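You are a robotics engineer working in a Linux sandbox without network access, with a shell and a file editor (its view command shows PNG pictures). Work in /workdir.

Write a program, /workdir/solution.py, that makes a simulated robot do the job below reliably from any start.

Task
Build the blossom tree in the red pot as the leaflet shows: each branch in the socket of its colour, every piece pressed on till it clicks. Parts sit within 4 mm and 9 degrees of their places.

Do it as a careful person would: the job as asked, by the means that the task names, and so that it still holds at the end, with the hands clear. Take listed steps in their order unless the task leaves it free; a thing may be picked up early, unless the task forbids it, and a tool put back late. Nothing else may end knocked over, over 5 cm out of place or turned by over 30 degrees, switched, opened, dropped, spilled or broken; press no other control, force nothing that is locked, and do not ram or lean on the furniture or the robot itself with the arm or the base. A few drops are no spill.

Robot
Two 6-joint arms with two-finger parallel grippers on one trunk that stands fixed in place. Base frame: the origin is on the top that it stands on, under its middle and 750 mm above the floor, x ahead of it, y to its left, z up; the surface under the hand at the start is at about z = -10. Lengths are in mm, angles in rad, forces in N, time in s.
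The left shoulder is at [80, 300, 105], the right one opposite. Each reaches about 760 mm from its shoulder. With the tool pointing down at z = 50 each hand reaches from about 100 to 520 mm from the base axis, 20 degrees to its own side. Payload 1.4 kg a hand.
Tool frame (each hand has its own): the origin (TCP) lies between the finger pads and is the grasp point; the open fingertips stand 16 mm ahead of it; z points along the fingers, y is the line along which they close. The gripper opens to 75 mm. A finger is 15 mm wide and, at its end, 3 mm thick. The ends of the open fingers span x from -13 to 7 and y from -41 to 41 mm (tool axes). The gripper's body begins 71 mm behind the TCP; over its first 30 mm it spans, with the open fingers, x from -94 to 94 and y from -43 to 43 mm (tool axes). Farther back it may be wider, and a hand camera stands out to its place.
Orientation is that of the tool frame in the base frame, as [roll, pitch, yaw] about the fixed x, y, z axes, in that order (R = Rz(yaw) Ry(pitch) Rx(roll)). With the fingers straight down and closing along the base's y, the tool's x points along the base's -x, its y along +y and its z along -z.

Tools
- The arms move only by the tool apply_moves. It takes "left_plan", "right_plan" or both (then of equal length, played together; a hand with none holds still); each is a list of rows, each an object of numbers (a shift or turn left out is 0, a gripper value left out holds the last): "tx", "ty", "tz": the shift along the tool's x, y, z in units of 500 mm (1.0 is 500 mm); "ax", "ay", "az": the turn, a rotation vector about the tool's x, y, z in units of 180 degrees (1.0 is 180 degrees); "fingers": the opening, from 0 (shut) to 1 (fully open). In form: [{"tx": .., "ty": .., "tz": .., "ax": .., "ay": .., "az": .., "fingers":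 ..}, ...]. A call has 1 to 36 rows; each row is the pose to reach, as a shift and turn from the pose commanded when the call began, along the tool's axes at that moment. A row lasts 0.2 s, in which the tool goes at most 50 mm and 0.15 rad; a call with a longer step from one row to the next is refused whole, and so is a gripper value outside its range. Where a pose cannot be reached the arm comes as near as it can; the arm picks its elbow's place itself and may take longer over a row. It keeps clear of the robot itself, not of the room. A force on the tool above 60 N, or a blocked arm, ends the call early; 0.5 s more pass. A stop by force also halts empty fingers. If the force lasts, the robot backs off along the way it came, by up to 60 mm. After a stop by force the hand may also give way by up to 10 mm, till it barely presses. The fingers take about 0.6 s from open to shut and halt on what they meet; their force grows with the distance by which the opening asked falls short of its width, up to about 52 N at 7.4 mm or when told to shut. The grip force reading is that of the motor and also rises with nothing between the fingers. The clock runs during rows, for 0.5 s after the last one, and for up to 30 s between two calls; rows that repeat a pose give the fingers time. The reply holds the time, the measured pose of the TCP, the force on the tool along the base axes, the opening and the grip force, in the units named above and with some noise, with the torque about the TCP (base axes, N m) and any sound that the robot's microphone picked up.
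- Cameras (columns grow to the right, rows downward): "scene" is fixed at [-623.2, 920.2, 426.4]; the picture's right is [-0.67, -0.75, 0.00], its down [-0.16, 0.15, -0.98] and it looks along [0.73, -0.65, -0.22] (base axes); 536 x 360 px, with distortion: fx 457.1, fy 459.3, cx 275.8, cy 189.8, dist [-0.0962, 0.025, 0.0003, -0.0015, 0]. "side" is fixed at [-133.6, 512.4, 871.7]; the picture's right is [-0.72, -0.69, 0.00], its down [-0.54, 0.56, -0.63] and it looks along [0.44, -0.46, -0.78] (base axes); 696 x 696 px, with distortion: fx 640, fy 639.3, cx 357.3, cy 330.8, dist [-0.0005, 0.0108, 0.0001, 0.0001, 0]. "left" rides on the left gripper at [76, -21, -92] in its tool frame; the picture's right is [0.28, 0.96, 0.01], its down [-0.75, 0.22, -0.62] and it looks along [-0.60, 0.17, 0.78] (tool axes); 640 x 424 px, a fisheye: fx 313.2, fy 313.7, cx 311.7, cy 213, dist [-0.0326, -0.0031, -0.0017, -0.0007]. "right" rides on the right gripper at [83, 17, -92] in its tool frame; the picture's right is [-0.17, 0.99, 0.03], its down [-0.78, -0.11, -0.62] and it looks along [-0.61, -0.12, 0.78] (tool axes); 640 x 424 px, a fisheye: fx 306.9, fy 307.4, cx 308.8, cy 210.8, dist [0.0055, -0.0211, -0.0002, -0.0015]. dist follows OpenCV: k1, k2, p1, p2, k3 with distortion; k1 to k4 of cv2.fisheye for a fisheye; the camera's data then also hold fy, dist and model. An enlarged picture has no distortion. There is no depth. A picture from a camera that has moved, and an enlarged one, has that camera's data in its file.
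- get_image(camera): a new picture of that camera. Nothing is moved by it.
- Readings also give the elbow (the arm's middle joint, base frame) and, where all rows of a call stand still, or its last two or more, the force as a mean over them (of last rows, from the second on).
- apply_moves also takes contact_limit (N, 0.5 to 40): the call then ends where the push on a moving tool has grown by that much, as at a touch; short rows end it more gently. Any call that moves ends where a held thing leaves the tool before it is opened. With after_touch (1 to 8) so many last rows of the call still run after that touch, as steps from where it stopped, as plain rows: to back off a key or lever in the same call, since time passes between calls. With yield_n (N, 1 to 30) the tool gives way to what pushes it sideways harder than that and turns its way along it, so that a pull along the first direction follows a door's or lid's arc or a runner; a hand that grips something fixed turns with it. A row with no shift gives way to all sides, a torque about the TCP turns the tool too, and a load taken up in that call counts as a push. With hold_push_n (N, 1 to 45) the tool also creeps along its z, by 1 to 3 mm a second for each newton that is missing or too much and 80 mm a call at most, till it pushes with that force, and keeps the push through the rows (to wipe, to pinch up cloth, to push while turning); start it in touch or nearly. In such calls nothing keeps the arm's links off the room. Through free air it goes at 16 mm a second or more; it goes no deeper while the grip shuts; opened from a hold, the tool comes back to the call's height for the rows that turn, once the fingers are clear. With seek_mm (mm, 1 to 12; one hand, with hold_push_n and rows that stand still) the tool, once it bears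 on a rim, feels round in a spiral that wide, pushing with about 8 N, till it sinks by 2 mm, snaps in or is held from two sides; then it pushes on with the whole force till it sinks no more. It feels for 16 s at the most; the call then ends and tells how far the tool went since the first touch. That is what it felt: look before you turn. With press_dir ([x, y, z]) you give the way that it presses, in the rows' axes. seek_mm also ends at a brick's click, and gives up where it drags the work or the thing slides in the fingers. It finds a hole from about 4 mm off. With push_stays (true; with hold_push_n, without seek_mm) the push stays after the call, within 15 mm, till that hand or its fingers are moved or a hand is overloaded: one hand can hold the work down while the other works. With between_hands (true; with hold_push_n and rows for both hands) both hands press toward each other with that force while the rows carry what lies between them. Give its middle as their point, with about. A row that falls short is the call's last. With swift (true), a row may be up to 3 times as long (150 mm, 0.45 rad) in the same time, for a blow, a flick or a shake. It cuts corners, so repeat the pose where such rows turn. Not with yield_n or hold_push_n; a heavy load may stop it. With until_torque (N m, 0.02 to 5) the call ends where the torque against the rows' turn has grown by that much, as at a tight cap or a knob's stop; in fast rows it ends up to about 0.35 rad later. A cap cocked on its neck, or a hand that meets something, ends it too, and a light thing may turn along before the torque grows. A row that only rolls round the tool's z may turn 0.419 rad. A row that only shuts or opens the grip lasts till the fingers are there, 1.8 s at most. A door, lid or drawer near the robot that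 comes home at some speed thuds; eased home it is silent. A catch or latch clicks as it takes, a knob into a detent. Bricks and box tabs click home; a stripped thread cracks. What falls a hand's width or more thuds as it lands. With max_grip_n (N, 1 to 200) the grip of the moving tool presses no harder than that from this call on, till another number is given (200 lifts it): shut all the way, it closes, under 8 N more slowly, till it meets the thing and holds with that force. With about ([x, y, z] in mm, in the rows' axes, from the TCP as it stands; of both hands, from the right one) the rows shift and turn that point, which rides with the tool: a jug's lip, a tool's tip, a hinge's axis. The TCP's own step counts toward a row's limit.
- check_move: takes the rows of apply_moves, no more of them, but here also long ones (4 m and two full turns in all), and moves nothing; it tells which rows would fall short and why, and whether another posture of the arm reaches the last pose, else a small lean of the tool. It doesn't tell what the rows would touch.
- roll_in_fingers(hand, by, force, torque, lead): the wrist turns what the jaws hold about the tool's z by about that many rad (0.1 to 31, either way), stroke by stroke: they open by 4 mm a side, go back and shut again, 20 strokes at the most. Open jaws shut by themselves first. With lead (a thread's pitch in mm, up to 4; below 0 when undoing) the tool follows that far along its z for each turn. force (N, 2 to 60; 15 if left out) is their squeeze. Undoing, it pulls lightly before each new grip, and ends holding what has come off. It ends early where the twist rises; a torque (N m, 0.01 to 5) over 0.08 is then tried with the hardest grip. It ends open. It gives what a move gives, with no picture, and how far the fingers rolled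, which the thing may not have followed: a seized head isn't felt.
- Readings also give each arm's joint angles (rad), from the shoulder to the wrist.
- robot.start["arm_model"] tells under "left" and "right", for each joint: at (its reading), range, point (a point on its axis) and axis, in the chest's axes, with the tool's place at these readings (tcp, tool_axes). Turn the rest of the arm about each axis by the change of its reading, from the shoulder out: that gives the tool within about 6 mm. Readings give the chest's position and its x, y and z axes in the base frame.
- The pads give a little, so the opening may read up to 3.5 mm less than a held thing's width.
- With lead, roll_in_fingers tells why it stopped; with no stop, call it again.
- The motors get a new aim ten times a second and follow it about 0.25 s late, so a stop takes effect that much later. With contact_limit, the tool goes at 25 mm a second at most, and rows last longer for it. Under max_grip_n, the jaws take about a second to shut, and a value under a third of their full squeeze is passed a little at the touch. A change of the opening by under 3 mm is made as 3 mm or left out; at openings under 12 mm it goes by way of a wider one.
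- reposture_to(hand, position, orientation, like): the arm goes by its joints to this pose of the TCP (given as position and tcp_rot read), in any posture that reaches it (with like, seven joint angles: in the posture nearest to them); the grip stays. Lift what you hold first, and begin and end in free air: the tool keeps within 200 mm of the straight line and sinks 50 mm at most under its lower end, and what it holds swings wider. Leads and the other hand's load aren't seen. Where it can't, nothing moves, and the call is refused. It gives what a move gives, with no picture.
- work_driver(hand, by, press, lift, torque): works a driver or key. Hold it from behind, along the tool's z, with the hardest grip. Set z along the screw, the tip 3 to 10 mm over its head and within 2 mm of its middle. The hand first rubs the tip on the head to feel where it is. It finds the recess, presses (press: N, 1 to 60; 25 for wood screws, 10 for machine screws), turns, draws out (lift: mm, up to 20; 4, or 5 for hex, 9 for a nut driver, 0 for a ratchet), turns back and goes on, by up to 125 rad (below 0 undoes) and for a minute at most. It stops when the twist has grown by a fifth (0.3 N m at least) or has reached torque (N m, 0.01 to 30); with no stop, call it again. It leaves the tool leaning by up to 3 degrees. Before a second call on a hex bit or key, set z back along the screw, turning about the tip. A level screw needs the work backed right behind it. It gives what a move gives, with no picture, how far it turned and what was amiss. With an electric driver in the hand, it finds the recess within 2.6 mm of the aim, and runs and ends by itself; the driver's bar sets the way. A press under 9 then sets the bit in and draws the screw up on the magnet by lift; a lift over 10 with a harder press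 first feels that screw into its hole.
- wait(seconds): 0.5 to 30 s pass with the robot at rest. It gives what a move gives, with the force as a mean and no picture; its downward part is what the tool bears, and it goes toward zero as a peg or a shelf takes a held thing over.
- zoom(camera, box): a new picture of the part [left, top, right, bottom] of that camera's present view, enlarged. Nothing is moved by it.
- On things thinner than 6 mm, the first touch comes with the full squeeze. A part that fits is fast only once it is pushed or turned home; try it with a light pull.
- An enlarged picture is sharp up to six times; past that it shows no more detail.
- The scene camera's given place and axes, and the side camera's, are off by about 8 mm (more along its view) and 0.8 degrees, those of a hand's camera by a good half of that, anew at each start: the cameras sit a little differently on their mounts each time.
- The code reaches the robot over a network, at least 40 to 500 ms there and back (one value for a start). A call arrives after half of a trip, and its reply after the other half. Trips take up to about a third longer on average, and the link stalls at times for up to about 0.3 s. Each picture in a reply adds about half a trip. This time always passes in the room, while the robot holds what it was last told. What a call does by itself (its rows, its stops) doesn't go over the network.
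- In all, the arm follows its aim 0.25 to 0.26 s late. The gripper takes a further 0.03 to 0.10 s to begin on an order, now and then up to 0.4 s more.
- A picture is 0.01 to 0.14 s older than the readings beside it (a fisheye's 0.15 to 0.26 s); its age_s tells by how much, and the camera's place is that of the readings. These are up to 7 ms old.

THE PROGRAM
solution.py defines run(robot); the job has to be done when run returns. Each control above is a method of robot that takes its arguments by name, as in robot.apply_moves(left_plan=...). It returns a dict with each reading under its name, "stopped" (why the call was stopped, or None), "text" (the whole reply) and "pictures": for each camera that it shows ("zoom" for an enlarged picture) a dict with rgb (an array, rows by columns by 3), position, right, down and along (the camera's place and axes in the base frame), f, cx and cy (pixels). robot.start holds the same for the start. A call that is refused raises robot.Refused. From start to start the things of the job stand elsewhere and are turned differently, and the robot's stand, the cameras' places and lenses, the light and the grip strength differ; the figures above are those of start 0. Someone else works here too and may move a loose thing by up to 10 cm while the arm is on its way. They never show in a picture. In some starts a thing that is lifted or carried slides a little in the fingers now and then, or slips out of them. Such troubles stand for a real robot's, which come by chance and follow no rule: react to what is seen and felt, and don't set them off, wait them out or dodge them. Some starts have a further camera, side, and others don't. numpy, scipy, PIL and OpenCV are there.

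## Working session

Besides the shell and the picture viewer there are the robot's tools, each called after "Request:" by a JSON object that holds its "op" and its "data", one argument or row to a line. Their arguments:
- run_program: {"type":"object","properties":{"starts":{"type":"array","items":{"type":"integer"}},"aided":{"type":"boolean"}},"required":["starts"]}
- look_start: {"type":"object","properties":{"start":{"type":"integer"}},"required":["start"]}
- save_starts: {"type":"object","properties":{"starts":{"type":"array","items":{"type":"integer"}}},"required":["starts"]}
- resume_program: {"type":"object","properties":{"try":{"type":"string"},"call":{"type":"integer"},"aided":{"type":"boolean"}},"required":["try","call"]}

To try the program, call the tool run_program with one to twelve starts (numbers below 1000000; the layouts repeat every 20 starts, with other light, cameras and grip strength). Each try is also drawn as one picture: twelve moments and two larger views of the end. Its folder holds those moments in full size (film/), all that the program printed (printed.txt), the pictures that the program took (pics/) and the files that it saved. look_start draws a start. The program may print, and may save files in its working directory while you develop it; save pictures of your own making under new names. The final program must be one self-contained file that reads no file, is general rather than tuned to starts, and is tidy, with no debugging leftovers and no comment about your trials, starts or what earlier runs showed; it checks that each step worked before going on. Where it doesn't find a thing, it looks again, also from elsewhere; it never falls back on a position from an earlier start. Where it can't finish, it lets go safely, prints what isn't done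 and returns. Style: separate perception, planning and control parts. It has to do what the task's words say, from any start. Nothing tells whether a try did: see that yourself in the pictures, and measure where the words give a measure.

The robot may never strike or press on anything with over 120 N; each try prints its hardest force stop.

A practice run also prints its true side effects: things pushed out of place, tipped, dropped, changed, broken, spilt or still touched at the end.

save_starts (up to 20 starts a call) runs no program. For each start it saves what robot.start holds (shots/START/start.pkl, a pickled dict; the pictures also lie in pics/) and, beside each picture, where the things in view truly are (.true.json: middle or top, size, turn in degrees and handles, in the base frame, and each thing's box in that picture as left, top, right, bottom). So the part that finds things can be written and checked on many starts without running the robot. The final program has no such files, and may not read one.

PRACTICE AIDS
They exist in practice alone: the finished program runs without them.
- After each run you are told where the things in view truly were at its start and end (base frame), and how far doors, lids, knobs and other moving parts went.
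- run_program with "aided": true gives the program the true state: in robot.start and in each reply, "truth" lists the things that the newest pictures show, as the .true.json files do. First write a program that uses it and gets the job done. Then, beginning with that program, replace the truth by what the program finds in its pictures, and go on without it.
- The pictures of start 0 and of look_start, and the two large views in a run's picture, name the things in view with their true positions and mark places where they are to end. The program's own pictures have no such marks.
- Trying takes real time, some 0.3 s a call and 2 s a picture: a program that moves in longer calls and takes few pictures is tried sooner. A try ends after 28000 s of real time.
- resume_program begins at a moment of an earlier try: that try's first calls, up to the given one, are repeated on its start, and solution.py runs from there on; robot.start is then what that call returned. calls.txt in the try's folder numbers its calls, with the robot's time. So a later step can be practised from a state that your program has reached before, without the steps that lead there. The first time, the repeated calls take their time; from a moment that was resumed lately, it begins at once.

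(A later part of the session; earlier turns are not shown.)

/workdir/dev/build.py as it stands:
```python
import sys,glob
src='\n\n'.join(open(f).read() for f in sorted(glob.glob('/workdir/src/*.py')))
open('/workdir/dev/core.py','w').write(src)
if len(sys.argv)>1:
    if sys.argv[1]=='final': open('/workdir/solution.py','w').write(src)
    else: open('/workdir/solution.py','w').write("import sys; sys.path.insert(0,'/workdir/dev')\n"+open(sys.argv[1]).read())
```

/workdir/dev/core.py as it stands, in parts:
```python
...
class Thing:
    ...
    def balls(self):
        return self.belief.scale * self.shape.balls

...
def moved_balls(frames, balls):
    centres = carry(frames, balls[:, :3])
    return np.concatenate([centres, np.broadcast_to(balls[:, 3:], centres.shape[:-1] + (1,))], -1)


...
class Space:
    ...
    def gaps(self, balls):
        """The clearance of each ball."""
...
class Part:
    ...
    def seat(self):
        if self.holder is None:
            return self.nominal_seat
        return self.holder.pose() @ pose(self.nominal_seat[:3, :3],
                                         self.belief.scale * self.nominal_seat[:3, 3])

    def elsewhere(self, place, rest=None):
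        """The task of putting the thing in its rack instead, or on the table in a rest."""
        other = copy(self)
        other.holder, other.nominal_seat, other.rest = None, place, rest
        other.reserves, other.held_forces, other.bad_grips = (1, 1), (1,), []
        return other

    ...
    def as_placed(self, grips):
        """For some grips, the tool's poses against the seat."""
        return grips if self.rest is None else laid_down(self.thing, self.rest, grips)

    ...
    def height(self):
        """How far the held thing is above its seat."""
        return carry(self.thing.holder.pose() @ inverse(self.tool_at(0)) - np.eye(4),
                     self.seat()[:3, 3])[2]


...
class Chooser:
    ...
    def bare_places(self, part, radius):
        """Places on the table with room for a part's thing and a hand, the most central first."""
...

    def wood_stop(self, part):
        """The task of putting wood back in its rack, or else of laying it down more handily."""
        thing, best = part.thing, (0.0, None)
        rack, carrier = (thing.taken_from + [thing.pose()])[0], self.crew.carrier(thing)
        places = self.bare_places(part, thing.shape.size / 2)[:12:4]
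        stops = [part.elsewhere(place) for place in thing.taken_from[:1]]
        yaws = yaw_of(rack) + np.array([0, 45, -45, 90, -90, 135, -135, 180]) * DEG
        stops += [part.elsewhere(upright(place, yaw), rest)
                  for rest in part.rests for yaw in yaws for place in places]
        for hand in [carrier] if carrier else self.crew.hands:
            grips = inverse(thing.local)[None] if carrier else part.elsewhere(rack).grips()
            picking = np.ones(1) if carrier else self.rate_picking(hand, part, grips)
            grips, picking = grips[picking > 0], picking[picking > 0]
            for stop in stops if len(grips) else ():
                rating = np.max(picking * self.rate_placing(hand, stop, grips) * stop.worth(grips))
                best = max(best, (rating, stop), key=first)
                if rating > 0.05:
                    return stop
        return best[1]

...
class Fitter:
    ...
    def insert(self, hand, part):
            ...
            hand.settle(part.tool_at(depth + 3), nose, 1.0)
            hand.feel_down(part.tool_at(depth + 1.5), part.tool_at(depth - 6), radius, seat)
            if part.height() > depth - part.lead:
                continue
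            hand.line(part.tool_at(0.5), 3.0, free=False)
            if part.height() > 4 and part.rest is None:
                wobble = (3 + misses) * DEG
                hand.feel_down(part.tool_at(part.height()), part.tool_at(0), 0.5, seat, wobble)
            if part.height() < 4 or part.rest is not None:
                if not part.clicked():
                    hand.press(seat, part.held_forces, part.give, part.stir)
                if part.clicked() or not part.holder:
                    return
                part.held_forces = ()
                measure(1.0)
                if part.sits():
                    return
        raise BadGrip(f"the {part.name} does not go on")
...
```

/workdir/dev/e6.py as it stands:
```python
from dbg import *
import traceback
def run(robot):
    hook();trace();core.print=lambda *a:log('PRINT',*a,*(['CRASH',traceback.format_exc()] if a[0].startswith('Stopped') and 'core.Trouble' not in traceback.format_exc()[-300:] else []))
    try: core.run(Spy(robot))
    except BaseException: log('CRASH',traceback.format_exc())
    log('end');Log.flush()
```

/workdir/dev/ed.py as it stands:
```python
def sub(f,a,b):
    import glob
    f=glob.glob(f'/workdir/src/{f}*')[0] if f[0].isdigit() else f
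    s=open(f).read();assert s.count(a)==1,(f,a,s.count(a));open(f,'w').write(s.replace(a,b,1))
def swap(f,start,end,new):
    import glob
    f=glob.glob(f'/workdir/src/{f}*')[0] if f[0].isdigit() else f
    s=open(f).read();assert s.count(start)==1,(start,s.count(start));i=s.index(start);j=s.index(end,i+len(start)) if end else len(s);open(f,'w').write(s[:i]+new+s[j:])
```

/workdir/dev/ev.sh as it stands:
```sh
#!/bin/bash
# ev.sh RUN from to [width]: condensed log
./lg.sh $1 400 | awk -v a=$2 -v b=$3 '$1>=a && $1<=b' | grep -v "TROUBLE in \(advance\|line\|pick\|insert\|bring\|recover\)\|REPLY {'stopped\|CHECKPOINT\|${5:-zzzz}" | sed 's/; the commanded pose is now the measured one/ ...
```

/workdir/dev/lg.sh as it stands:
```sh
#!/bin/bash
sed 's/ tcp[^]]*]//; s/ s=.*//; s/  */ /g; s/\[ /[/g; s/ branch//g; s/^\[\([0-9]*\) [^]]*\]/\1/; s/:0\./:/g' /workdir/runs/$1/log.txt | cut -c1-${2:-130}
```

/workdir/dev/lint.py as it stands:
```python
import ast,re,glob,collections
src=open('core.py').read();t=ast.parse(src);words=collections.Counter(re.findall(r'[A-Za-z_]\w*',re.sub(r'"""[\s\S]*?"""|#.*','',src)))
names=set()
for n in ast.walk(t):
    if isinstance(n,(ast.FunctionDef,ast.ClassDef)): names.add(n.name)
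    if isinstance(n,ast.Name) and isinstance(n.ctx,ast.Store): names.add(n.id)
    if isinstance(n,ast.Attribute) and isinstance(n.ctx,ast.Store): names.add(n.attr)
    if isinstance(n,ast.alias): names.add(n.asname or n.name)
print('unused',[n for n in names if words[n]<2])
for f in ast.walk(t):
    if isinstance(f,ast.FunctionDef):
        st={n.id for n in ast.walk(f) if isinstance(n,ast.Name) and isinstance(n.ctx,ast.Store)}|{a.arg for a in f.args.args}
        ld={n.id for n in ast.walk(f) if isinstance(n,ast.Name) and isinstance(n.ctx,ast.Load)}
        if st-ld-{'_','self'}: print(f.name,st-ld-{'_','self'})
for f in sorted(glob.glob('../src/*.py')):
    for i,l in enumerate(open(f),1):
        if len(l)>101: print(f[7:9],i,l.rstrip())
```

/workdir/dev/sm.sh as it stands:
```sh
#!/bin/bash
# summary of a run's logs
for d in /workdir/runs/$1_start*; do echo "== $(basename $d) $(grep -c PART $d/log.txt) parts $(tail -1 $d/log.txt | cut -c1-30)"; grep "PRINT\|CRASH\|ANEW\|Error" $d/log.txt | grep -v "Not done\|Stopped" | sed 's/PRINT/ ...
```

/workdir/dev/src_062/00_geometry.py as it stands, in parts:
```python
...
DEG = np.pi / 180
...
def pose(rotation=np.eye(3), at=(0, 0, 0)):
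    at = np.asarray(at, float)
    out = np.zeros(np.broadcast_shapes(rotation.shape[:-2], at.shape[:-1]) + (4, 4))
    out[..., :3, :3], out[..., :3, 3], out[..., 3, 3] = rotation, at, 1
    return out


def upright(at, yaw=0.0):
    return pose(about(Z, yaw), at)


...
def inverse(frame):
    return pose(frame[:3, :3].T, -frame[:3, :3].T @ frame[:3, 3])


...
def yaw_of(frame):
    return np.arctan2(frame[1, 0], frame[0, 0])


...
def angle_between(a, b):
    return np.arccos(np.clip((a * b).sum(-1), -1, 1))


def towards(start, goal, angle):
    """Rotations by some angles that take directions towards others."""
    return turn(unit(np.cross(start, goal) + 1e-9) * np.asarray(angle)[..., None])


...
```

```bash
cd /workdir/dev; python3 - <<'E'
from ed import *
swap('70','    def wood_stop(self, part):','        for hand in [carrier] if carrier else self.crew.hands:','''    def layings(self, part, yaw):
        """The tasks of laying wood on the table clear of all else, in each of its rests."""
        thing, space = part.thing, self.space(self.crew.left, 0, [part.thing])
        space.table = -np.inf
        roomy, tight = (self.bare_places(part, thing.shape.size * share) for share in (0.5, 0.36))
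        yaws = yaw + np.array([0, 45, -45, 90, -90, 135, -135, 180]) * DEG
        for rest, heading, place in product(part.rests, yaws, (roomy[::4] + tight[::3])[:3]):
            stop = part.elsewhere(upright(place, heading), rest)
            plumb = pose(towards(Z, rest, angle_between(Z, rest)))
            lying = stop.seat() @ stop.as_placed(plumb) @ inverse(plumb)
            if space.gaps(moved_balls(lying, thing.balls())).min() > 8:
                yield stop

    def wood_stop(self, part):
        """The task of putting wood back in its rack, or else of laying it down more handily."""
        thing, best = part.thing, (0.0, None)
        rack, carrier = (thing.taken_from + [thing.pose()])[0], self.crew.carrier(thing)
        stops = [*map(part.elsewhere, thing.taken_from[:1]), *self.layings(part, yaw_of(rack))]
''')
sub('70','''            if part.height() < 4 or part.rest is not None:
''','''            if part.height() < (4 if part.holder else depth / 2) or part.rest is not None:
''')
E
python3 build.py; time python3 fp.py 8 10 19 13 1 4 15 | sed 's/np.float64//g; s/np.int64//g'; grep -n "def towards" -A5 ../src/00_geometry.py
```

```text
8 brush 0 517 [((31), (0.884)), ((6), (0.587))] direct [(0.0), (0.0)] places [2, 13, 22, 29]
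   stop [200. -40.  -1.   0.   0.  14.] [ 0.95  0.05 -0.32] [(0.1634), (0.0419)]
8 brush 4 517 [((69), (1.0)), ((15), (1.0))] direct [(0.0), (0.0)] places [2, 13, 22, 29]
   stop [200. -40.  -1.   0.   0.  14.] [ 0.95  0.05 -0.32] [(0.4307), (0.1326)]
10 brush 0 582 [((1), (0.288)), ((1), (0.129))] direct [(0.0), (0.0)] places [0, 15, 28, 32]
   stop [240. -60.  -1.   0.   0. 135.] [ 0.45  0.81 -0.37] [(0.0), (0.0)]
10 brush 4 582 [((2), (0.541)), ((2), (0.237))] direct [(0.0), (0.0)] places [0, 15, 28, 32]
   stop [200. -80.  -1.   0.   0. -45.] [ 0.45  0.81 -0.37] [(0.0), (0.0003)]
19 brush 0 517 [((1), (0.126)), ((0), (0.0))] direct [(0.0), (0.0)] places [4, 13, 34, 35]
   stop [200. 200.  -8.   0.   0. -10.] [ 0.45  0.81 -0.37] [(0.0), (0.0)]
19 brush 4 517 [((9), (0.724)), ((0), (0.0))] direct [(0.0), (0.0)] places [4, 13, 34, 35]
   stop [200. 200.  -8.   0.   0.  35.] [ 0.45  0.81 -0.37] [(0.0002), (0.0)]
13 brush 0 519 [((45), (1.0)), ((43), (1.0))] direct [(0.0), (0.0)] places [1, 12, 25, 35]
   stop [378. 172.  23.  -0.  -0.   5.] None [(0.8305), (0.9911)]
13 brush 4 519 [((47), (1.0)), ((50), (1.0))] direct [(0.0), (0.0)] places [1, 12, 25, 35]
   stop [378. 172.  23.  -0.  -0.   5.] None [(0.8305), (0.9911)]
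1 brush 0 564 [((38), (1.0)), ((40), (1.0))] direct [(0.41), (0.028)] places [0, 8, 23, 27]
   stop [416.  71.  18.  -0.  -0.  -4.] None [(0.8486), (0.999)]
1 brush 4 564 [((41), (1.0)), ((45), (1.0))] direct [(0.536), (0.048)] places [0, 8, 23, 27]
   stop [416.  71.  18.  -0.  -0.  -4.] None [(0.996), (0.999)]
4 brush 0 519 [((45), (1.0)), ((22), (1.0))] direct [(0.0), (0.0)] places [1, 8, 22, 30]
   stop [381.  85.  20.  -0.   0.  -2.] None [(0.288), (0.9986)]
4 brush 4 519 [((47), (1.0)), ((25), (1.0))] direct [(0.0), (0.0)] places [1, 8, 22, 30]
   stop [381.  85.  20.  -0.   0.  -2.] None [(0.6346), (0.9986)]
15 brush 0 545 [((37), (1.0)), ((45), (1.0))] direct [(0.0), (0.0)] places [7, 19, 30, 35]
   stop [200. -40.  -4.   0.   0.  10.] [ 0.95  0.05 -0.32] [(0.2947), (0.1766)]
15 brush 4 545 [((39), (1.0)), ((45), (1.0))] direct [(0.0), (0.0)] places [7, 19, 30, 35]
   stop [200. -40.  -4.   0.   0.  10.] [ 0.95  0.05 -0.32] [(0.2947), (0.1766)]
109:def towards(start, goal, angle):
110-    """Rotations by some angles that take directions towards others."""
111-    return turn(unit(np.cross(start, goal) + 1e-9) * np.asarray(angle)[..., None])
112-
113-
114-def ring(count, phase=0.0):
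real	1m7.944s
user	1m18.702s
sys	0m0.407s
```

```bash
cd /workdir/dev; echo '{"8":[0,0.25],"13":[0,0.7],"10":[0,0.55],"19":[0,0.3],"2":[1,0.5],"3":[2,0.7],"6":[1,0.3],"9":[1,0.8],"11":[0,0.9],"17":[0,0.35]}' > inject.json; python3 build.py e8.py; python3 lint.py 2>&1 | tail -5; rm -f ../runs/060_*/ov_* ../runs/060_*/pic_*; rm -rf ../runs/060_*/pics ../runs/061_*/pics; du -sh /workdir
```

```text
unused []
3.5G	/workdir
```

Request:
{"op": "run_program", "data": {
  "starts": [8,10,13,19,2,3,6,9,11,17],
  "aided": true
}}

```text
start 8: the program ran to its end; ended at 581 s after 224 calls; force stops 0; side effects: none; picture: runs/064_start8/film.png
truly, at the start (base frame, mm): tree trunk middle [378.0, 207.0, 76.0], turned -78.0 degrees; red banded branch middle [196.0, 457.0, 35.0], turned -50.0 degrees; blue banded branch middle [309.0, 346.0, 35.0], turned 77.0 degrees; white banded branch middle [280.0, 482.0, 35.0], turned -126.0 degrees; green banded branch middle [221.0, 334.0, 35.0], turned 150.0 degrees; yellow blossom middle [341.0, -196.0, 17.0], turned -81.0 degrees; yellow blossom middle [347.0, -256.0, 17.0], turned -75.0 degrees; yellow blossom middle [374.0, -135.0, 17.0], turned -78.0 degrees; yellow blossom middle [406.0, -301.0, 17.0], turned -64.0 degrees; green leaf sprig middle [447.0, -180.0, 17.0], turned -88.0 degrees; yellow blossom middle [396.0, -191.0, 17.0], turned -88.0 degrees; yellow blossom middle [361.0, -304.0, 17.0], turned -74.0 degrees; green leaf sprig middle [333.0, -148.0, 17.0], turned -84.0 degrees; yellow blossom middle [425.0, -64.0, 17.0], turned -78.0 degrees; yellow blossom middle [448.0, -242.0, 17.0], turned -85.0 degrees; green leaf sprig middle [310.0, -104.0, 17.0], turned -85.0 degrees
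truly, at the end (base frame, mm): tree trunk middle [266.0, 157.0, 95.0], turned -91.0 degrees; red banded branch middle [196.0, 457.0, 35.0], turned -50.0 degrees; blue banded branch middle [309.0, 346.0, 35.0], turned 77.0 degrees; white banded branch middle [280.0, 482.0, 35.0], turned -126.0 degrees; green banded branch middle [221.0, 334.0, 35.0], turned 150.0 degrees; yellow blossom middle [341.0, -196.0, 17.0], turned -81.0 degrees; yellow blossom middle [347.0, -256.0, 17.0], turned -75.0 degrees; yellow blossom middle [374.0, -135.0, 17.0], turned -78.0 degrees; yellow blossom middle [406.0, -301.0, 17.0], turned -64.0 degrees; green leaf sprig middle [447.0, -180.0, 17.0], turned -88.0 degrees; yellow blossom middle [396.0, -191.0, 17.0], turned -88.0 degrees; yellow blossom middle [361.0, -304.0, 17.0], turned -74.0 degrees; green leaf sprig middle [333.0, -148.0, 17.0], turned -84.0 degrees; yellow blossom middle [425.0, -64.0, 17.0], turned -78.0 degrees; yellow blossom middle [448.0, -242.0, 17.0], turned -85.0 degrees; green leaf sprig middle [310.0, -104.0, 17.0], turned -85.0 degrees

start 10: the program ran to its end; ended at 518 s after 197 calls; force stops 0; side effects: none; picture: runs/064_start10/film.png
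truly, at the start (base frame, mm): tree trunk middle [413.0, 132.0, 84.0], turned -91.0 degrees; red banded branch middle [288.0, 414.0, 39.0], turned -63.0 degrees; blue banded branch middle [381.0, 279.0, 39.0], turned 64.0 degrees; white banded branch middle [384.0, 419.0, 39.0], turned -139.0 degrees; green banded branch middle [285.0, 289.0, 39.0], turned 137.0 degrees; yellow blossom middle [280.0, -143.0, 19.0], turned -82.0 degrees; yellow blossom middle [256.0, -305.0, 19.0], turned -96.0 degrees; yellow blossom middle [344.0, -195.0, 19.0], turned -90.0 degrees; yellow blossom middle [335.0, -378.0, 19.0], turned -92.0 degrees; green leaf sprig middle [388.0, -243.0, 19.0], turned -77.0 degrees; yellow blossom middle [283.0, -190.0, 19.0], turned -92.0 degrees; yellow blossom middle [253.0, -367.0, 19.0], turned -76.0 degrees; green leaf sprig middle [318.0, -251.0, 19.0], turned -79.0 degrees; yellow blossom middle [401.0, -135.0, 19.0], turned -82.0 degrees; yellow blossom middle [272.0, -258.0, 19.0], turned -92.0 degrees; green leaf sprig middle [395.0, -302.0, 19.0], turned -94.0 degrees
truly, at the end (base frame, mm): tree trunk middle [297.0, 107.0, 105.0], turned -83.0 degrees; red banded branch middle [288.0, 414.0, 39.0], turned -63.0 degrees; blue banded branch middle [381.0, 279.0, 39.0], turned 64.0 degrees; white banded branch middle [384.0, 419.0, 39.0], turned -139.0 degrees; green banded branch middle [285.0, 287.0, 38.0], turned 137.0 degrees; yellow blossom middle [280.0, -143.0, 19.0], turned -82.0 degrees; yellow blossom middle [256.0, -305.0, 19.0], turned -96.0 degrees; yellow blossom middle [344.0, -195.0, 19.0], turned -90.0 degrees; yellow blossom middle [335.0, -378.0, 19.0], turned -92.0 degrees; green leaf sprig middle [388.0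, -243.0, 19.0], turned -77.0 degrees; yellow blossom middle [283.0, -190.0, 19.0], turned -92.0 degrees; yellow blossom middle [253.0, -367.0, 19.0], turned -76.0 degrees; green leaf sprig middle [318.0, -251.0, 19.0], turned -79.0 degrees; yellow blossom middle [401.0, -135.0, 19.0], turned -82.0 degrees; yellow blossom middle [272.0, -258.0, 19.0], turned -92.0 degrees; green leaf sprig middle [395.0, -302.0, 19.0], turned -94.0 degrees

start 13: the program ran to its end; ended at 432 s after 173 calls; force stops 0; side effects: none; picture: runs/064_start13/film.png
truly, at the start (base frame, mm): tree trunk middle [383.0, 175.0, 73.0], turned -85.0 degrees; red banded branch middle [234.0, 447.0, 32.0], turned -57.0 degrees; blue banded branch middle [332.0, 322.0, 32.0], turned 70.0 degrees; white banded branch middle [321.0, 461.0, 32.0], turned -133.0 degrees; green banded branch middle [244.0, 322.0, 32.0], turned 143.0 degrees; yellow blossom middle [286.0, -121.0, 14.0], turned -89.0 degrees; yellow blossom middle [294.0, -218.0, 14.0], turned -82.0 degrees; yellow blossom middle [397.0, -163.0, 14.0], turned -89.0 degrees; yellow blossom middle [360.0, -311.0, 14.0], turned -98.0 degrees; green leaf sprig middle [350.0, -267.0, 14.0], turned -82.0 degrees; yellow blossom middle [283.0, -167.0, 14.0], turned -85.0 degrees; yellow blossom middle [337.0, -179.0, 14.0], turned -80.0 degrees; green leaf sprig middle [398.0, -275.0, 14.0], turned -85.0 degrees; yellow blossom middle [347.0, -221.0, 14.0], turned -83.0 degrees; yellow blossom middle [328.0, -101.0, 14.0], turned -73.0 degrees; green leaf sprig middle [397.0, -224.0, 14.0], turned -73.0 degrees
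truly, at the end (base frame, mm): tree trunk middle [272.0, 101.0, 93.0], turned -83.0 degrees; red banded branch middle [234.0, 447.0, 32.0], turned -57.0 degrees; blue banded branch middle [332.0, 322.0, 32.0], turned 70.0 degrees; white banded branch middle [321.0, 461.0, 32.0], turned -133.0 degrees; green banded branch middle [244.0, 322.0, 32.0], turned 143.0 degrees; yellow blossom middle [286.0, -121.0, 14.0], turned -89.0 degrees; yellow blossom middle [294.0, -218.0, 14.0], turned -82.0 degrees; yellow blossom middle [397.0, -163.0, 14.0], turned -89.0 degrees; yellow blossom middle [360.0, -311.0, 14.0], turned -98.0 degrees; green leaf sprig middle [350.0, -267.0, 14.0], turned -82.0 degrees; yellow blossom middle [283.0, -167.0, 14.0], turned -85.0 degrees; yellow blossom middle [337.0, -179.0, 14.0], turned -80.0 degrees; green leaf sprig middle [398.0, -275.0, 14.0], turned -85.0 degrees; yellow blossom middle [347.0, -221.0, 14.0], turned -83.0 degrees; yellow blossom middle [328.0, -101.0, 14.0], turned -73.0 degrees; green leaf sprig middle [397.0, -224.0, 14.0], turned -73.0 degrees

start 19: the program ran to its end; ended at 449 s after 176 calls; force stops 0; side effects: none; picture: runs/064_start19/film.png
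truly, at the start (base frame, mm): tree trunk middle [418.0, 78.0, 72.0], turned -101.0 degrees; red banded branch middle [349.0, 380.0, 32.0], turned -73.0 degrees; blue banded branch middle [409.0, 233.0, 32.0], turned 54.0 degrees; white banded branch middle [436.0, 369.0, 31.0], turned -149.0 degrees; green banded branch middle [324.0, 257.0, 31.0], turned 127.0 degrees; yellow blossom middle [248.0, -174.0, 14.0], turned -102.0 degrees; yellow blossom middle [199.0, -331.0, 14.0], turned -114.0 degrees; yellow blossom middle [336.0, -292.0, 14.0], turned -101.0 degrees; yellow blossom middle [240.0, -396.0, 14.0], turned -108.0 degrees; green leaf sprig middle [272.0, -295.0, 14.0], turned -104.0 degrees; yellow blossom middle [290.0, -193.0, 14.0], turned -111.0 degrees; yellow blossom middle [188.0, -374.0, 14.0], turned -110.0 degrees; green leaf sprig middle [288.0, -245.0, 14.0], turned -109.0 degrees; yellow blossom middle [337.0, -202.0, 14.0], turned -114.0 degrees; yellow blossom middle [331.0, -245.0, 14.0], turned -101.0 degrees; green leaf sprig middle [237.0, -224.0, 14.0], turned -115.0 degrees
truly, at the end (base frame, mm): tree trunk middle [291.0, 41.0, 92.0], turned -91.0 degrees; red banded branch middle [349.0, 380.0, 32.0], turned -73.0 degrees; blue banded branch middle [409.0, 233.0, 32.0], turned 54.0 degrees; white banded branch middle [436.0, 369.0, 31.0], turned -149.0 degrees; green banded branch middle [510.0, 78.0, 7.0], turned 74.0 degrees; yellow blossom middle [248.0, -174.0, 14.0], turned -102.0 degrees; yellow blossom middle [199.0, -331.0, 14.0], turned -114.0 degrees; yellow blossom middle [336.0, -292.0, 14.0], turned -101.0 degrees; yellow blossom middle [240.0, -396.0, 14.0], turned -108.0 degrees; green leaf sprig middle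 [272.0, -295.0, 14.0], turned -104.0 degrees; yellow blossom middle [290.0, -193.0, 14.0], turned -111.0 degrees; yellow blossom middle [188.0, -374.0, 14.0], turned -110.0 degrees; green leaf sprig middle [288.0, -245.0, 14.0], turned -109.0 degrees; yellow blossom middle [337.0, -202.0, 14.0], turned -114.0 degrees; yellow blossom middle [331.0, -245.0, 14.0], turned -101.0 degrees; green leaf sprig middle [237.0, -224.0, 14.0], turned -115.0 degrees

start 2: the program ran to its end; ended at 486 s after 188 calls; force stops 0; side effects: none; picture: runs/064_start2/film.png
truly, at the start (base frame, mm): tree trunk middle [390.0, 158.0, 73.0], turned -84.0 degrees; red banded branch middle [236.0, 427.0, 33.0], turned -56.0 degrees; blue banded branch middle [335.0, 304.0, 33.0], turned 71.0 degrees; white banded branch middle [322.0, 442.0, 33.0], turned -132.0 degrees; green banded branch middle [248.0, 302.0, 33.0], turned 144.0 degrees; yellow blossom middle [360.0, -236.0, 15.0], turned -92.0 degrees; yellow blossom middle [293.0, -287.0, 15.0], turned -82.0 degrees; yellow blossom middle [352.0, -168.0, 15.0], turned -71.0 degrees; yellow blossom middle [414.0, -216.0, 15.0], turned -100.0 degrees; green leaf sprig middle [378.0, -325.0, 15.0], turned -85.0 degrees; yellow blossom middle [302.0, -179.0, 15.0], turned -83.0 degrees; yellow blossom middle [304.0, -232.0, 15.0], turned -77.0 degrees; green leaf sprig middle [288.0, -129.0, 15.0], turned -77.0 degrees; yellow blossom middle [413.0, -169.0, 15.0], turned -91.0 degrees; yellow blossom middle [414.0, -296.0, 15.0], turned -73.0 degrees; green leaf sprig middle [300.0, -352.0, 15.0], turned -74.0 degrees
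truly, at the end (base frame, mm): tree trunk middle [276.0, 149.0, 93.0], turned -92.0 degrees; red banded branch middle [236.0, 427.0, 33.0], turned -56.0 degrees; blue banded branch middle [243.0, 215.0, 100.0], turned -92.0 degrees; white banded branch middle [322.0, 442.0, 33.0], turned -132.0 degrees; green banded branch middle [245.0, 302.0, 33.0], turned 141.0 degrees; yellow blossom middle [360.0, -236.0, 15.0], turned -92.0 degrees; yellow blossom middle [293.0, -287.0, 15.0], turned -82.0 degrees; yellow blossom middle [352.0, -168.0, 15.0], turned -71.0 degrees; yellow blossom middle [414.0, -216.0, 15.0], turned -100.0 degrees; green leaf sprig middle [378.0, -325.0, 15.0], turned -85.0 degrees; yellow blossom middle [302.0, -179.0, 15.0], turned -83.0 degrees; yellow blossom middle [304.0, -232.0, 15.0], turned -77.0 degrees; green leaf sprig middle [288.0, -129.0, 15.0], turned -77.0 degrees; yellow blossom middle [413.0, -169.0, 15.0], turned -91.0 degrees; yellow blossom middle [414.0, -296.0, 15.0], turned -73.0 degrees; green leaf sprig middle [300.0, -352.0, 15.0], turned -74.0 degrees

start 3: the program ran to its end; ended at 569 s after 224 calls; force stops 0; side effects: none; picture: runs/064_start3/film.png
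truly, at the start (base frame, mm): tree trunk middle [403.0, 156.0, 78.0], turned -85.0 degrees; red banded branch middle [253.0, 427.0, 37.0], turned -57.0 degrees; blue banded branch middle [352.0, 302.0, 37.0], turned 70.0 degrees; white banded branch middle [341.0, 441.0, 37.0], turned -133.0 degrees; green banded branch middle [263.0, 302.0, 37.0], turned 143.0 degrees; yellow blossom middle [299.0, -133.0, 19.0], turned -85.0 degrees; yellow blossom middle [424.0, -170.0, 19.0], turned -76.0 degrees; yellow blossom middle [363.0, -187.0, 19.0], turned -93.0 degrees; yellow blossom middle [373.0, -352.0, 19.0], turned -76.0 degrees; green leaf sprig middle [344.0, -122.0, 19.0], turned -95.0 degrees; yellow blossom middle [313.0, -177.0, 19.0], turned -94.0 degrees; yellow blossom middle [362.0, -242.0, 19.0], turned -96.0 degrees; green leaf sprig middle [303.0, -338.0, 19.0], turned -92.0 degrees; yellow blossom middle [393.0, -134.0, 19.0], turned -74.0 degrees; yellow blossom middle [416.0, -303.0, 19.0], turned -101.0 degrees; green leaf sprig middle [313.0, -233.0, 19.0], turned -81.0 degrees
truly, at the end (base frame, mm): tree trunk middle [294.0, 133.0, 98.0], turned -92.0 degrees; red banded branch middle [251.0, 66.0, 96.0], turned -93.0 degrees; blue banded branch middle [259.0, 200.0, 106.0], turned -92.0 degrees; white banded branch middle [341.0, 441.0, 37.0], turned -133.0 degrees; green banded branch middle [263.0, 302.0, 37.0], turned 143.0 degrees; yellow blossom middle [299.0, -133.0, 19.0], turned -85.0 degrees; yellow blossom middle [424.0, -170.0, 19.0], turned -76.0 degrees; yellow blossom middle [363.0, -187.0, 19.0], turned -93.0 degrees; yellow blossom middle [373.0, -352.0, 19.0], turned -76.0 degrees; green leaf sprig middle [344.0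, -122.0, 19.0], turned -95.0 degrees; yellow blossom middle [313.0, -177.0, 19.0], turned -94.0 degrees; yellow blossom middle [362.0, -242.0, 19.0], turned -96.0 degrees; green leaf sprig middle [303.0, -338.0, 19.0], turned -92.0 degrees; yellow blossom middle [393.0, -134.0, 19.0], turned -74.0 degrees; yellow blossom middle [416.0, -303.0, 19.0], turned -101.0 degrees; green leaf sprig middle [313.0, -233.0, 19.0], turned -81.0 degrees

start 6: the program ran to its end; ended at 770 s after 282 calls; force stops 0; side effects: none; picture: runs/064_start6/film.png
truly, at the start (base frame, mm): tree trunk middle [402.0, 22.0, 86.0], turned -103.0 degrees; red banded branch middle [339.0, 324.0, 42.0], turned -75.0 degrees; blue banded branch middle [402.0, 173.0, 42.0], turned 52.0 degrees; white banded branch middle [434.0, 309.0, 41.0], turned -151.0 degrees; green banded branch middle [310.0, 202.0, 41.0], turned 125.0 degrees; yellow blossom middle [181.0, -340.0, 22.0], turned -114.0 degrees; yellow blossom middle [181.0, -390.0, 22.0], turned -84.0 degrees; yellow blossom middle [270.0, -281.0, 22.0], turned -90.0 degrees; yellow blossom middle [224.0, -437.0, 22.0], turned -110.0 degrees; green leaf sprig middle [282.0, -360.0, 22.0], turned -122.0 degrees; yellow blossom middle [210.0, -261.0, 22.0], turned -96.0 degrees; yellow blossom middle [152.0, -445.0, 22.0], turned -102.0 degrees; green leaf sprig middle [242.0, -328.0, 22.0], turned -99.0 degrees; yellow blossom middle [333.0, -233.0, 22.0], turned -123.0 degrees; yellow blossom middle [281.0, -416.0, 22.0], turned -118.0 degrees; green leaf sprig middle [262.0, -233.0, 22.0], turned -106.0 degrees
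truly, at the end (base frame, mm): tree trunk middle [272.0, 39.0, 108.0], turned -111.0 degrees; red banded branch middle [339.0, 324.0, 42.0], turned -75.0 degrees; blue banded branch middle [261.0, 120.0, 116.0], turned -111.0 degrees; white banded branch middle [434.0, 309.0, 41.0], turned -151.0 degrees; green banded branch middle [310.0, 202.0, 41.0], turned 125.0 degrees; yellow blossom middle [181.0, -340.0, 22.0], turned -114.0 degrees; yellow blossom middle [181.0, -390.0, 22.0], turned -84.0 degrees; yellow blossom middle [270.0, -281.0, 22.0], turned -90.0 degrees; yellow blossom middle [224.0, -437.0, 22.0], turned -110.0 degrees; green leaf sprig middle [282.0, -360.0, 22.0], turned -122.0 degrees; yellow blossom middle [210.0, -261.0, 22.0], turned -96.0 degrees; yellow blossom middle [152.0, -445.0, 22.0], turned -102.0 degrees; green leaf sprig middle [242.0, -328.0, 22.0], turned -99.0 degrees; yellow blossom middle [333.0, -233.0, 22.0], turned -123.0 degrees; yellow blossom middle [281.0, -416.0, 22.0], turned -118.0 degrees; green leaf sprig middle [262.0, -233.0, 22.0], turned -106.0 degrees

start 9: the program ran to its end; ended at 571 s after 199 calls; force stops 0; side effects: none; picture: runs/064_start9/film.png
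truly, at the start (base frame, mm): tree trunk middle [396.0, 165.0, 74.0], turned -86.0 degrees; red banded branch middle [246.0, 436.0, 32.0], turned -58.0 degrees; blue banded branch middle [346.0, 311.0, 32.0], turned 69.0 degrees; white banded branch middle [335.0, 450.0, 32.0], turned -134.0 degrees; green banded branch middle [255.0, 311.0, 32.0], turned 142.0 degrees; yellow blossom middle [299.0, -111.0, 14.0], turned -75.0 degrees; yellow blossom middle [408.0, -168.0, 14.0], turned -77.0 degrees; yellow blossom middle [353.0, -175.0, 14.0], turned -77.0 degrees; yellow blossom middle [380.0, -317.0, 14.0], turned -94.0 degrees; green leaf sprig middle [310.0, -224.0, 14.0], turned -76.0 degrees; yellow blossom middle [361.0, -226.0, 14.0], turned -102.0 degrees; yellow blossom middle [301.0, -345.0, 14.0], turned -84.0 degrees; green leaf sprig middle [313.0, -154.0, 14.0], turned -67.0 degrees; yellow blossom middle [337.0, -284.0, 14.0], turned -93.0 degrees; yellow blossom middle [403.0, -279.0, 14.0], turned -87.0 degrees; green leaf sprig middle [294.0, -289.0, 14.0], turned -95.0 degrees
truly, at the end (base frame, mm): tree trunk middle [292.0, 126.0, 94.0], turned -88.0 degrees; red banded branch middle [246.0, 436.0, 32.0], turned -58.0 degrees; blue banded branch middle [252.0, 191.0, 102.0], turned -88.0 degrees; white banded branch middle [335.0, 450.0, 32.0], turned -134.0 degrees; green banded branch middle [253.0, 311.0, 32.0], turned 139.0 degrees; yellow blossom middle [299.0, -111.0, 14.0], turned -75.0 degrees; yellow blossom middle [408.0, -168.0, 14.0], turned -77.0 degrees; yellow blossom middle [353.0, -175.0, 14.0], turned -77.0 degrees; yellow blossom middle [380.0, -317.0, 14.0], turned -94.0 degrees; green leaf sprig middle [310.0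, -224.0, 14.0], turned -76.0 degrees; yellow blossom middle [361.0, -226.0, 14.0], turned -102.0 degrees; yellow blossom middle [301.0, -345.0, 14.0], turned -84.0 degrees; green leaf sprig middle [313.0, -154.0, 14.0], turned -67.0 degrees; yellow blossom middle [337.0, -284.0, 14.0], turned -93.0 degrees; yellow blossom middle [403.0, -279.0, 14.0], turned -87.0 degrees; green leaf sprig middle [294.0, -289.0, 14.0], turned -95.0 degrees

start 11: the program ran to its end; ended at 2058 s after 869 calls; force stops 0; side effects: none; picture: runs/064_start11/film.png
truly, at the start (base frame, mm): tree trunk middle [364.0, 218.0, 81.0], turned -76.0 degrees; red banded branch middle [167.0, 456.0, 37.0], turned -47.0 degrees; blue banded branch middle [292.0, 351.0, 37.0], turned 80.0 degrees; white banded branch middle [258.0, 486.0, 37.0], turned -123.0 degrees; green banded branch middle [198.0, 335.0, 37.0], turned 153.0 degrees; yellow blossom middle [312.0, -63.0, 17.0], turned -80.0 degrees; yellow blossom middle [403.0, -170.0, 17.0], turned -82.0 degrees; yellow blossom middle [372.0, -111.0, 17.0], turned -70.0 degrees; yellow blossom middle [408.0, -291.0, 17.0], turned -79.0 degrees; green leaf sprig middle [333.0, -188.0, 17.0], turned -76.0 degrees; yellow blossom middle [337.0, -237.0, 17.0], turned -82.0 degrees; yellow blossom middle [348.0, -307.0, 17.0], turned -95.0 degrees; green leaf sprig middle [330.0, -136.0, 17.0], turned -89.0 degrees; yellow blossom middle [451.0, -149.0, 17.0], turned -68.0 degrees; yellow blossom middle [427.0, -51.0, 17.0], turned -56.0 degrees; green leaf sprig middle [443.0, -210.0, 17.0], turned -74.0 degrees
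truly, at the end (base frame, mm): tree trunk middle [192.0, -101.0, 37.0], turned -100.0 degrees; red banded branch middle [167.0, 456.0, 37.0], turned -47.0 degrees; blue banded branch middle [295.0, 350.0, 36.0], turned 81.0 degrees; white banded branch middle [258.0, 486.0, 37.0], turned -123.0 degrees; green banded branch middle [198.0, 335.0, 37.0], turned 153.0 degrees; yellow blossom middle [312.0, -63.0, 17.0], turned -80.0 degrees; yellow blossom middle [403.0, -170.0, 17.0], turned -82.0 degrees; yellow blossom middle [372.0, -111.0, 17.0], turned -70.0 degrees; yellow blossom middle [408.0, -291.0, 17.0], turned -79.0 degrees; green leaf sprig middle [333.0, -188.0, 17.0], turned -76.0 degrees; yellow blossom middle [337.0, -237.0, 17.0], turned -82.0 degrees; yellow blossom middle [348.0, -307.0, 17.0], turned -95.0 degrees; green leaf sprig middle [330.0, -136.0, 17.0], turned -89.0 degrees; yellow blossom middle [451.0, -149.0, 17.0], turned -68.0 degrees; yellow blossom middle [427.0, -51.0, 17.0], turned -56.0 degrees; green leaf sprig middle [443.0, -210.0, 17.0], turned -74.0 degrees

start 17: the program ran to its end; ended at 289 s after 125 calls; force stops 0; side effects: none; picture: runs/064_start17/film.png
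truly, at the start (base frame, mm): tree trunk middle [368.0, 191.0, 76.0], turned -82.0 degrees; red banded branch middle [200.0, 450.0, 34.0], turned -54.0 degrees; blue banded branch middle [309.0, 332.0, 34.0], turned 73.0 degrees; white banded branch middle [289.0, 470.0, 34.0], turned -130.0 degrees; green banded branch middle [218.0, 326.0, 34.0], turned 147.0 degrees; yellow blossom middle [417.0, -184.0, 15.0], turned -66.0 degrees; yellow blossom middle [351.0, -201.0, 15.0], turned -82.0 degrees; yellow blossom middle [348.0, -156.0, 15.0], turned -95.0 degrees; yellow blossom middle [393.0, -124.0, 15.0], turned -94.0 degrees; green leaf sprig middle [283.0, -88.0, 15.0], turned -76.0 degrees; yellow blossom middle [291.0, -219.0, 15.0], turned -92.0 degrees; yellow blossom middle [301.0, -316.0, 15.0], turned -85.0 degrees; green leaf sprig middle [370.0, -252.0, 15.0], turned -89.0 degrees; yellow blossom middle [384.0, -76.0, 15.0], turned -80.0 degrees; yellow blossom middle [416.0, -258.0, 15.0], turned -86.0 degrees; green leaf sprig middle [299.0, -156.0, 15.0], turned -92.0 degrees
truly, at the end (base frame, mm): tree trunk middle [252.0, 173.0, 96.0], turned -78.0 degrees; red banded branch middle [200.0, 450.0, 34.0], turned -54.0 degrees; blue banded branch middle [309.0, 332.0, 34.0], turned 73.0 degrees; white banded branch middle [289.0, 470.0, 34.0], turned -130.0 degrees; green banded branch middle [218.0, 326.0, 34.0], turned 147.0 degrees; yellow blossom middle [417.0, -184.0, 15.0], turned -66.0 degrees; yellow blossom middle [351.0, -201.0, 15.0], turned -82.0 degrees; yellow blossom middle [348.0, -156.0, 15.0], turned -95.0 degrees; yellow blossom middle [393.0, -124.0, 15.0], turned -94.0 degrees; green leaf sprig middle [283.0, -88.0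, 15.0], turned -76.0 degrees; yellow blossom middle [291.0, -219.0, 15.0], turned -92.0 degrees; yellow blossom middle [301.0, -316.0, 15.0], turned -85.0 degrees; green leaf sprig middle [370.0, -252.0, 15.0], turned -89.0 degrees; yellow blossom middle [384.0, -76.0, 15.0], turned -80.0 degrees; yellow blossom middle [416.0, -258.0, 15.0], turned -86.0 degrees; green leaf sprig middle [299.0, -156.0, 15.0], turned -92.0 degrees
```

```bash
cd /workdir/dev; ./sm.sh 064 110 7; X='see [0-9]\|locate\|path\|line\|feel\|watch\|push\|press\|turn_seat'; echo; ./ev.sh 064_start11 88 330 110 "$X" | head -80; echo; ./ev.sh 064_start19 88 330 110 "$X" | head -40
```

```text
== 064_start10 1 parts [197 518s 960] end
93  trunk: the held thing left the tool (injected)
114  trunk: there is too little room to grip the trunk
144  trunk: there is too little room to grip the trunk
165  trunk: the trunk did not stay as it was put
== 064_start11 1 parts [869 2058s 2422] end
93  trunk: the held thing left the tool (injected)
194  trunk: there is too little room to grip the trunk
305  trunk: there is too little room to grip the trunk
388  trunk: there is too little room to grip the trunk
482  trunk: the trunk does not go on
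506  trunk: the trunk does not go on
530  trunk: the trunk does not go on
== 064_start13 1 parts [173 432s 908] end
94  trunk: the held thing left the tool (injected)
124  trunk: the right hand has no free way
== 064_start17 1 parts [125 289s 471] end
93  trunk: the held thing left the tool (injected)
== 064_start19 1 parts [176 449s 892] end
94  trunk: the held thing left the tool (injected)
119  trunk: the fingers missed the trunk
== 064_start2 2 parts [188 486s 1153] end
132  blue: the held thing left the tool (injected)
== 064_start3 3 parts [224 569s 1040] end
160  red: the held thing left the tool (injected)
== 064_start6 2 parts [282 770s 1265] end
123  blue: the held thing left the tool (injected)
162  blue: the blue did not stay as it was put
== 064_start8 1 parts [224 581s 1009] end
95  trunk: the held thing left the tool (injected)
113  trunk: there is no way to set the trunk down anew
167  trunk: the trunk did not stay as it was put
== 064_start9 2 parts [199 571s 1065] end
119  blue: the held thing left the tool (injected)

88 grip l F[1 -1 -1] op16.0 g60 
90 see True [356. 222. 42. 1. 0. 17.] lean 1
90 pick DONE False local[29.9 0.6 102.1 -163.6 0.5 88.7]
91 INJECT [256.02 155.12 201.73 175.45 22.8 100.95]
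93 PRINT trunk: the held thing left the tool (injected)
95 see False [360. 222. 20. -0. 0. 16.] lean 0
98 see False [360. 222. 20. -0. 0. 16.] lean 0
111 find_fallen [288.27 196.34 59.74 107.98 20.38 179.96]
111 RELAY [200. -120. 0.43 0. 0. 15.97] [0.42 -0.8 -0.43]
113 see True [289. 196. 59. 107. 21. -180.] lean 106
115 see True [289. 197. 60. 107. 21. -179.] lean 106
117 grip l F[-1 1 0] op16.0 g60 
119 see True [279. 198. 86. 107. 24. 175.] lean 106
119 pick DONE False local[82.6 -13.5 -11.3 -73.7 -20.4 75.1]
120 bring DONE False local[82.6 -13.5 -11.3 -73.7 -20.4 75.1]
128 insert DONE False local[82.6 -12.5 -11. -73.9 -20.4 75.7]
129 grip l F[0 -2 -1] op30.8 g0 
131 see True [154. -78. 19. 62. 25. 31.] lean 65
131 release DONE False local[154.2 -78.1 18.6 61.7 25.4 30.7]
131 RELAY [200. -120. 1.27 0. 0. 15.97] [0.42 -0.8 -0.43]
133 see True [153. -79. 18. 61. 25. 30.] lean 64
135 see True [154. -78. 18. 61. 26. 30.] lean 64
138 grip l F[0 0 0] op10.3 g60 
140 see True [152. -76. 43. 62. 26. 31.] lean 65
140 pick DONE False local[112.7 -11.7 13.4 -83.1 -6.3 81.5]
141 bring DONE False local[112.7 -11.7 13.4 -83.1 -6.3 81.5]
152 insert DONE False local[112.7 -11.7 13.4 -83.2 -6.2 81.5]
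153 grip l F[0 0 1] op31.2 g0 
155 see True [154. -78. 19. 61. 26. 30.] lean 64
155 release DONE False local[153.6 -78.5 18.5 61.5 25.5 30.4]
155 RELAY [200. -120. 1.33 0. 0. 15.97] [0.42 -0.8 -0.43]
157 see True [153. -79. 18. 61. 26. 30.] lean 64
159 see True [153. -79. 18. 61. 26. 30.] lean 64
161 grip l F[-1 1 0] op10.3 g61 
163 see True [152. -77. 45. 62. 26. 30.] lean 65
163 pick DONE False local[112.5 -10. 14.1 -83.1 -6.5 82.4]
164 bring DONE False local[112.5 -10. 14.1 -83.1 -6.5 82.4]
171 insert DONE False local[112.4 -10.3 14.3 -83.2 -6.5 82.2]
172 grip l F[0 1 0] op31.2 g0 
174 see True [153. -79. 18. 61. 25. 31.] lean 64
174 release DONE False local[152.9 -78.7 18.3 61.4 25.5 31. ]
174 RELAY [200. -120. 1.33 0. 0. 15.97] [0.42 -0.8 -0.43]
176 see True [153. -79. 18. 61. 25. 31.] lean 64
178 see True [153. -79. 18. 61. 26. 31.] lean 64
180 grip l F[1 0 -1] op10.3 g60 
182 see True [152. -78. 44. 62. 26. 32.] lean 65
182 pick DONE False local[112.5 -12.5 14. -83.2 -6.5 81.1]
183 bring DONE False local[112.5 -12.5 14. -83.2 -6.5 81.1]
191 insert DONE False local[112.6 -12.3 14.1 -83.2 -6.4 81.2]
192 grip l F[0 1 2] op31.2 g0 
194 see True [153. -80. 18. 61. 25. 30.] lean 64
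194 release DONE False local[153.2 -79.7 18.5 61.4 25.5 30.5]
194 PRINT trunk: there is too little room to grip the trunk
221 RELAY [200. -120. 1.34 0. 0. 15.97] [0.42 -0.8 -0.43]
224 see True [153. -80. 19. 61. 26. 30.] lean 64
226 see True [153. -80. 18. 61. 26. 30.] lean 64
230 grip l F[0 -2 1] op16.0 g60 
232 see True [157. -75. 45. 61. 24. 26.] lean 64
232 pick DONE False local[85.9 -6.7 8.5 -87.9 1.1 85.5]
233 bring DONE False local[85.9 -6.7 8.5 -87.9 1.1 85.5]
240 insert DONE False local[86. -6.1 8.5 -88.1 0.9 85.9]
241 grip l F[0 0 1] op30.8 g0 
243 see True [152. -79. 19. 61. 26. 30.] lean 64
243 release DONE False local[152.5 -78.9 18.7 61.2 25.7 30.5]
243 RELAY [200. -120. 1.32 0. 0. 15.97] [0.42 -0.8 -0.43]
245 see True [151. -79. 19. 61. 26. 30.] lean 64
247 see True [152. -79. 19. 61. 26. 30.] lean 64
249 grip l F[-1 1 0] op15.6 g60 
251 see True [159. -72. 44. 62. 25. 25.] lean 65
251 pick DONE False local[85.8 -5.6 6.8 -87.2 -0.2 86.2]
252 bring DONE False local[85.8 -5.6 6.8 -87.2 -0.2 86.2]
261 insert DONE False local[85.8 -5.5 6.8 -87.3 -0.3 86.3]
262 grip l F[0 0 1] op30.8 g0 
264 see True [153. -79. 19. 61. 26. 31.] lean 64
264 release DONE False local[152.9 -78.7 18.6 61.3 25.6 30.7]
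264 RELAY [200. -120. 1.39 0. 0. 15.97] [0.42 -0.8 -0.43]
266 see True [152. -79. 19. 61. 26. 30.] lean 64
268 see True [152. -79. 19. 61. 26. 31.] lean 64
270 grip l F[1 -1 2] op16.3 g60 
272 see True [154. -78. 46. 61. 25. 29.] lean 64

89 grip l F[1 1 1] op14.6 g57 
91 see True [405. 69. 42. -0. 1. -12.] lean 1
91 pick DONE False local[38.1 -1.5 90. -155.8 -1.6 90.9]
92 INJECT [375.65 54.87 317.42 160.04 42.73 80.28]
93 REPLY {'heard': 'thud'}
94 PRINT trunk: the held thing left the tool (injected)
96 see False [407. 69. 17. -0. -0. -10.] lean 0
99 see False [407. 69. 17. -0. -0. -10.] lean 0
112 find_fallen [341.02 111.99 4.78 -58.91 41.95 30.99]
112 RELAY [406.96 68.86 13.13 -0.38 -0.07 -10.33] None
114 see True [340. 112. 5. -59. 42. 31.] lean 67
116 see True [340. 112. 5. -58. 42. 31.] lean 67
119 grip l F[-1 0 1] op18.6 g57 
119 PRINT trunk: the fingers missed the trunk
120 grip l F[1 -1 2] op30.6 g0 
123 see True [341. 112. 4. -57. 45. 37.] lean 67
125 see True [341. 112. 4. -57. 45. 37.] lean 67
127 see True [341. 112. 5. -57. 45. 37.] lean 67
129 grip l F[0 0 1] op18.2 g57 
131 see True [339. 116. 25. -56. 34. 36.] lean 63
131 pick DONE False local[-53.8 -49. 81.5 170.9 -43.8 64.1]
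132 bring DONE off[-2.8 1.5 27.3 -0.3 0.5 0.5] False local[-53.8 -49. 81.5 170.9 -43.8 64.1]
144 insert DONE off[1.1 0.7 0.9 -0. -0.3 0. ] False local[-54.2 -50.2 79.8 171.6 -45.2 63. ]
145 REPLY {'heard': 'thud'}
145 grip l F[0 -1 1] op31.2 g0 off[1.1 0.7 0.9 -0. -0.3 0. ]
147 see True [408. 70. 14. 0. 0. -7.] lean 0
147 release DONE off[0.8 1.7 0.8 0.4 0.3 2.9] False local[408. 70.4 13.9 0.1 0.3 -7.5]
150 see True [408. 70. 14. -0. -0. -7.] lean 0
152 see True [408. 70. 14. -0. -0. -7.] lean 0
155 grip l F[0 1 0] op14.6 g57 
157 see True [406. 69. 40. -0. 1. -11.] lean 1
157 pick DONE False local[36.8 -0.9 91.2 -156.2 -2.1 92.9]
159 bring DONE off[-0.1 1.8 27.7 0.5 0.3 0.1] False local[36.8 -0.9 91.2 -156.2 -2.1 92.9]
168 REPLY {'heard': 'snap'}
169 insert DONE off[1.5 0.8 0.8 0. -0.7 -0.1] True local[36.9 -1.9 91.2 -156. -2.6 92.6]
169 ease 1.00
169 turn_tree [279.06 32.84 32.64 -0.05 0.15 -0.87]
170 grip l F[1 -1 0] op31.4 g0 off[0. 0. 0. -0. 0. 0.]
173 release DONE off[0.2 0.1 0.4 -0. -0.1 0.3] True local[0.2 0.1 0.4 -0. -0.1 0.3]
176 end
```

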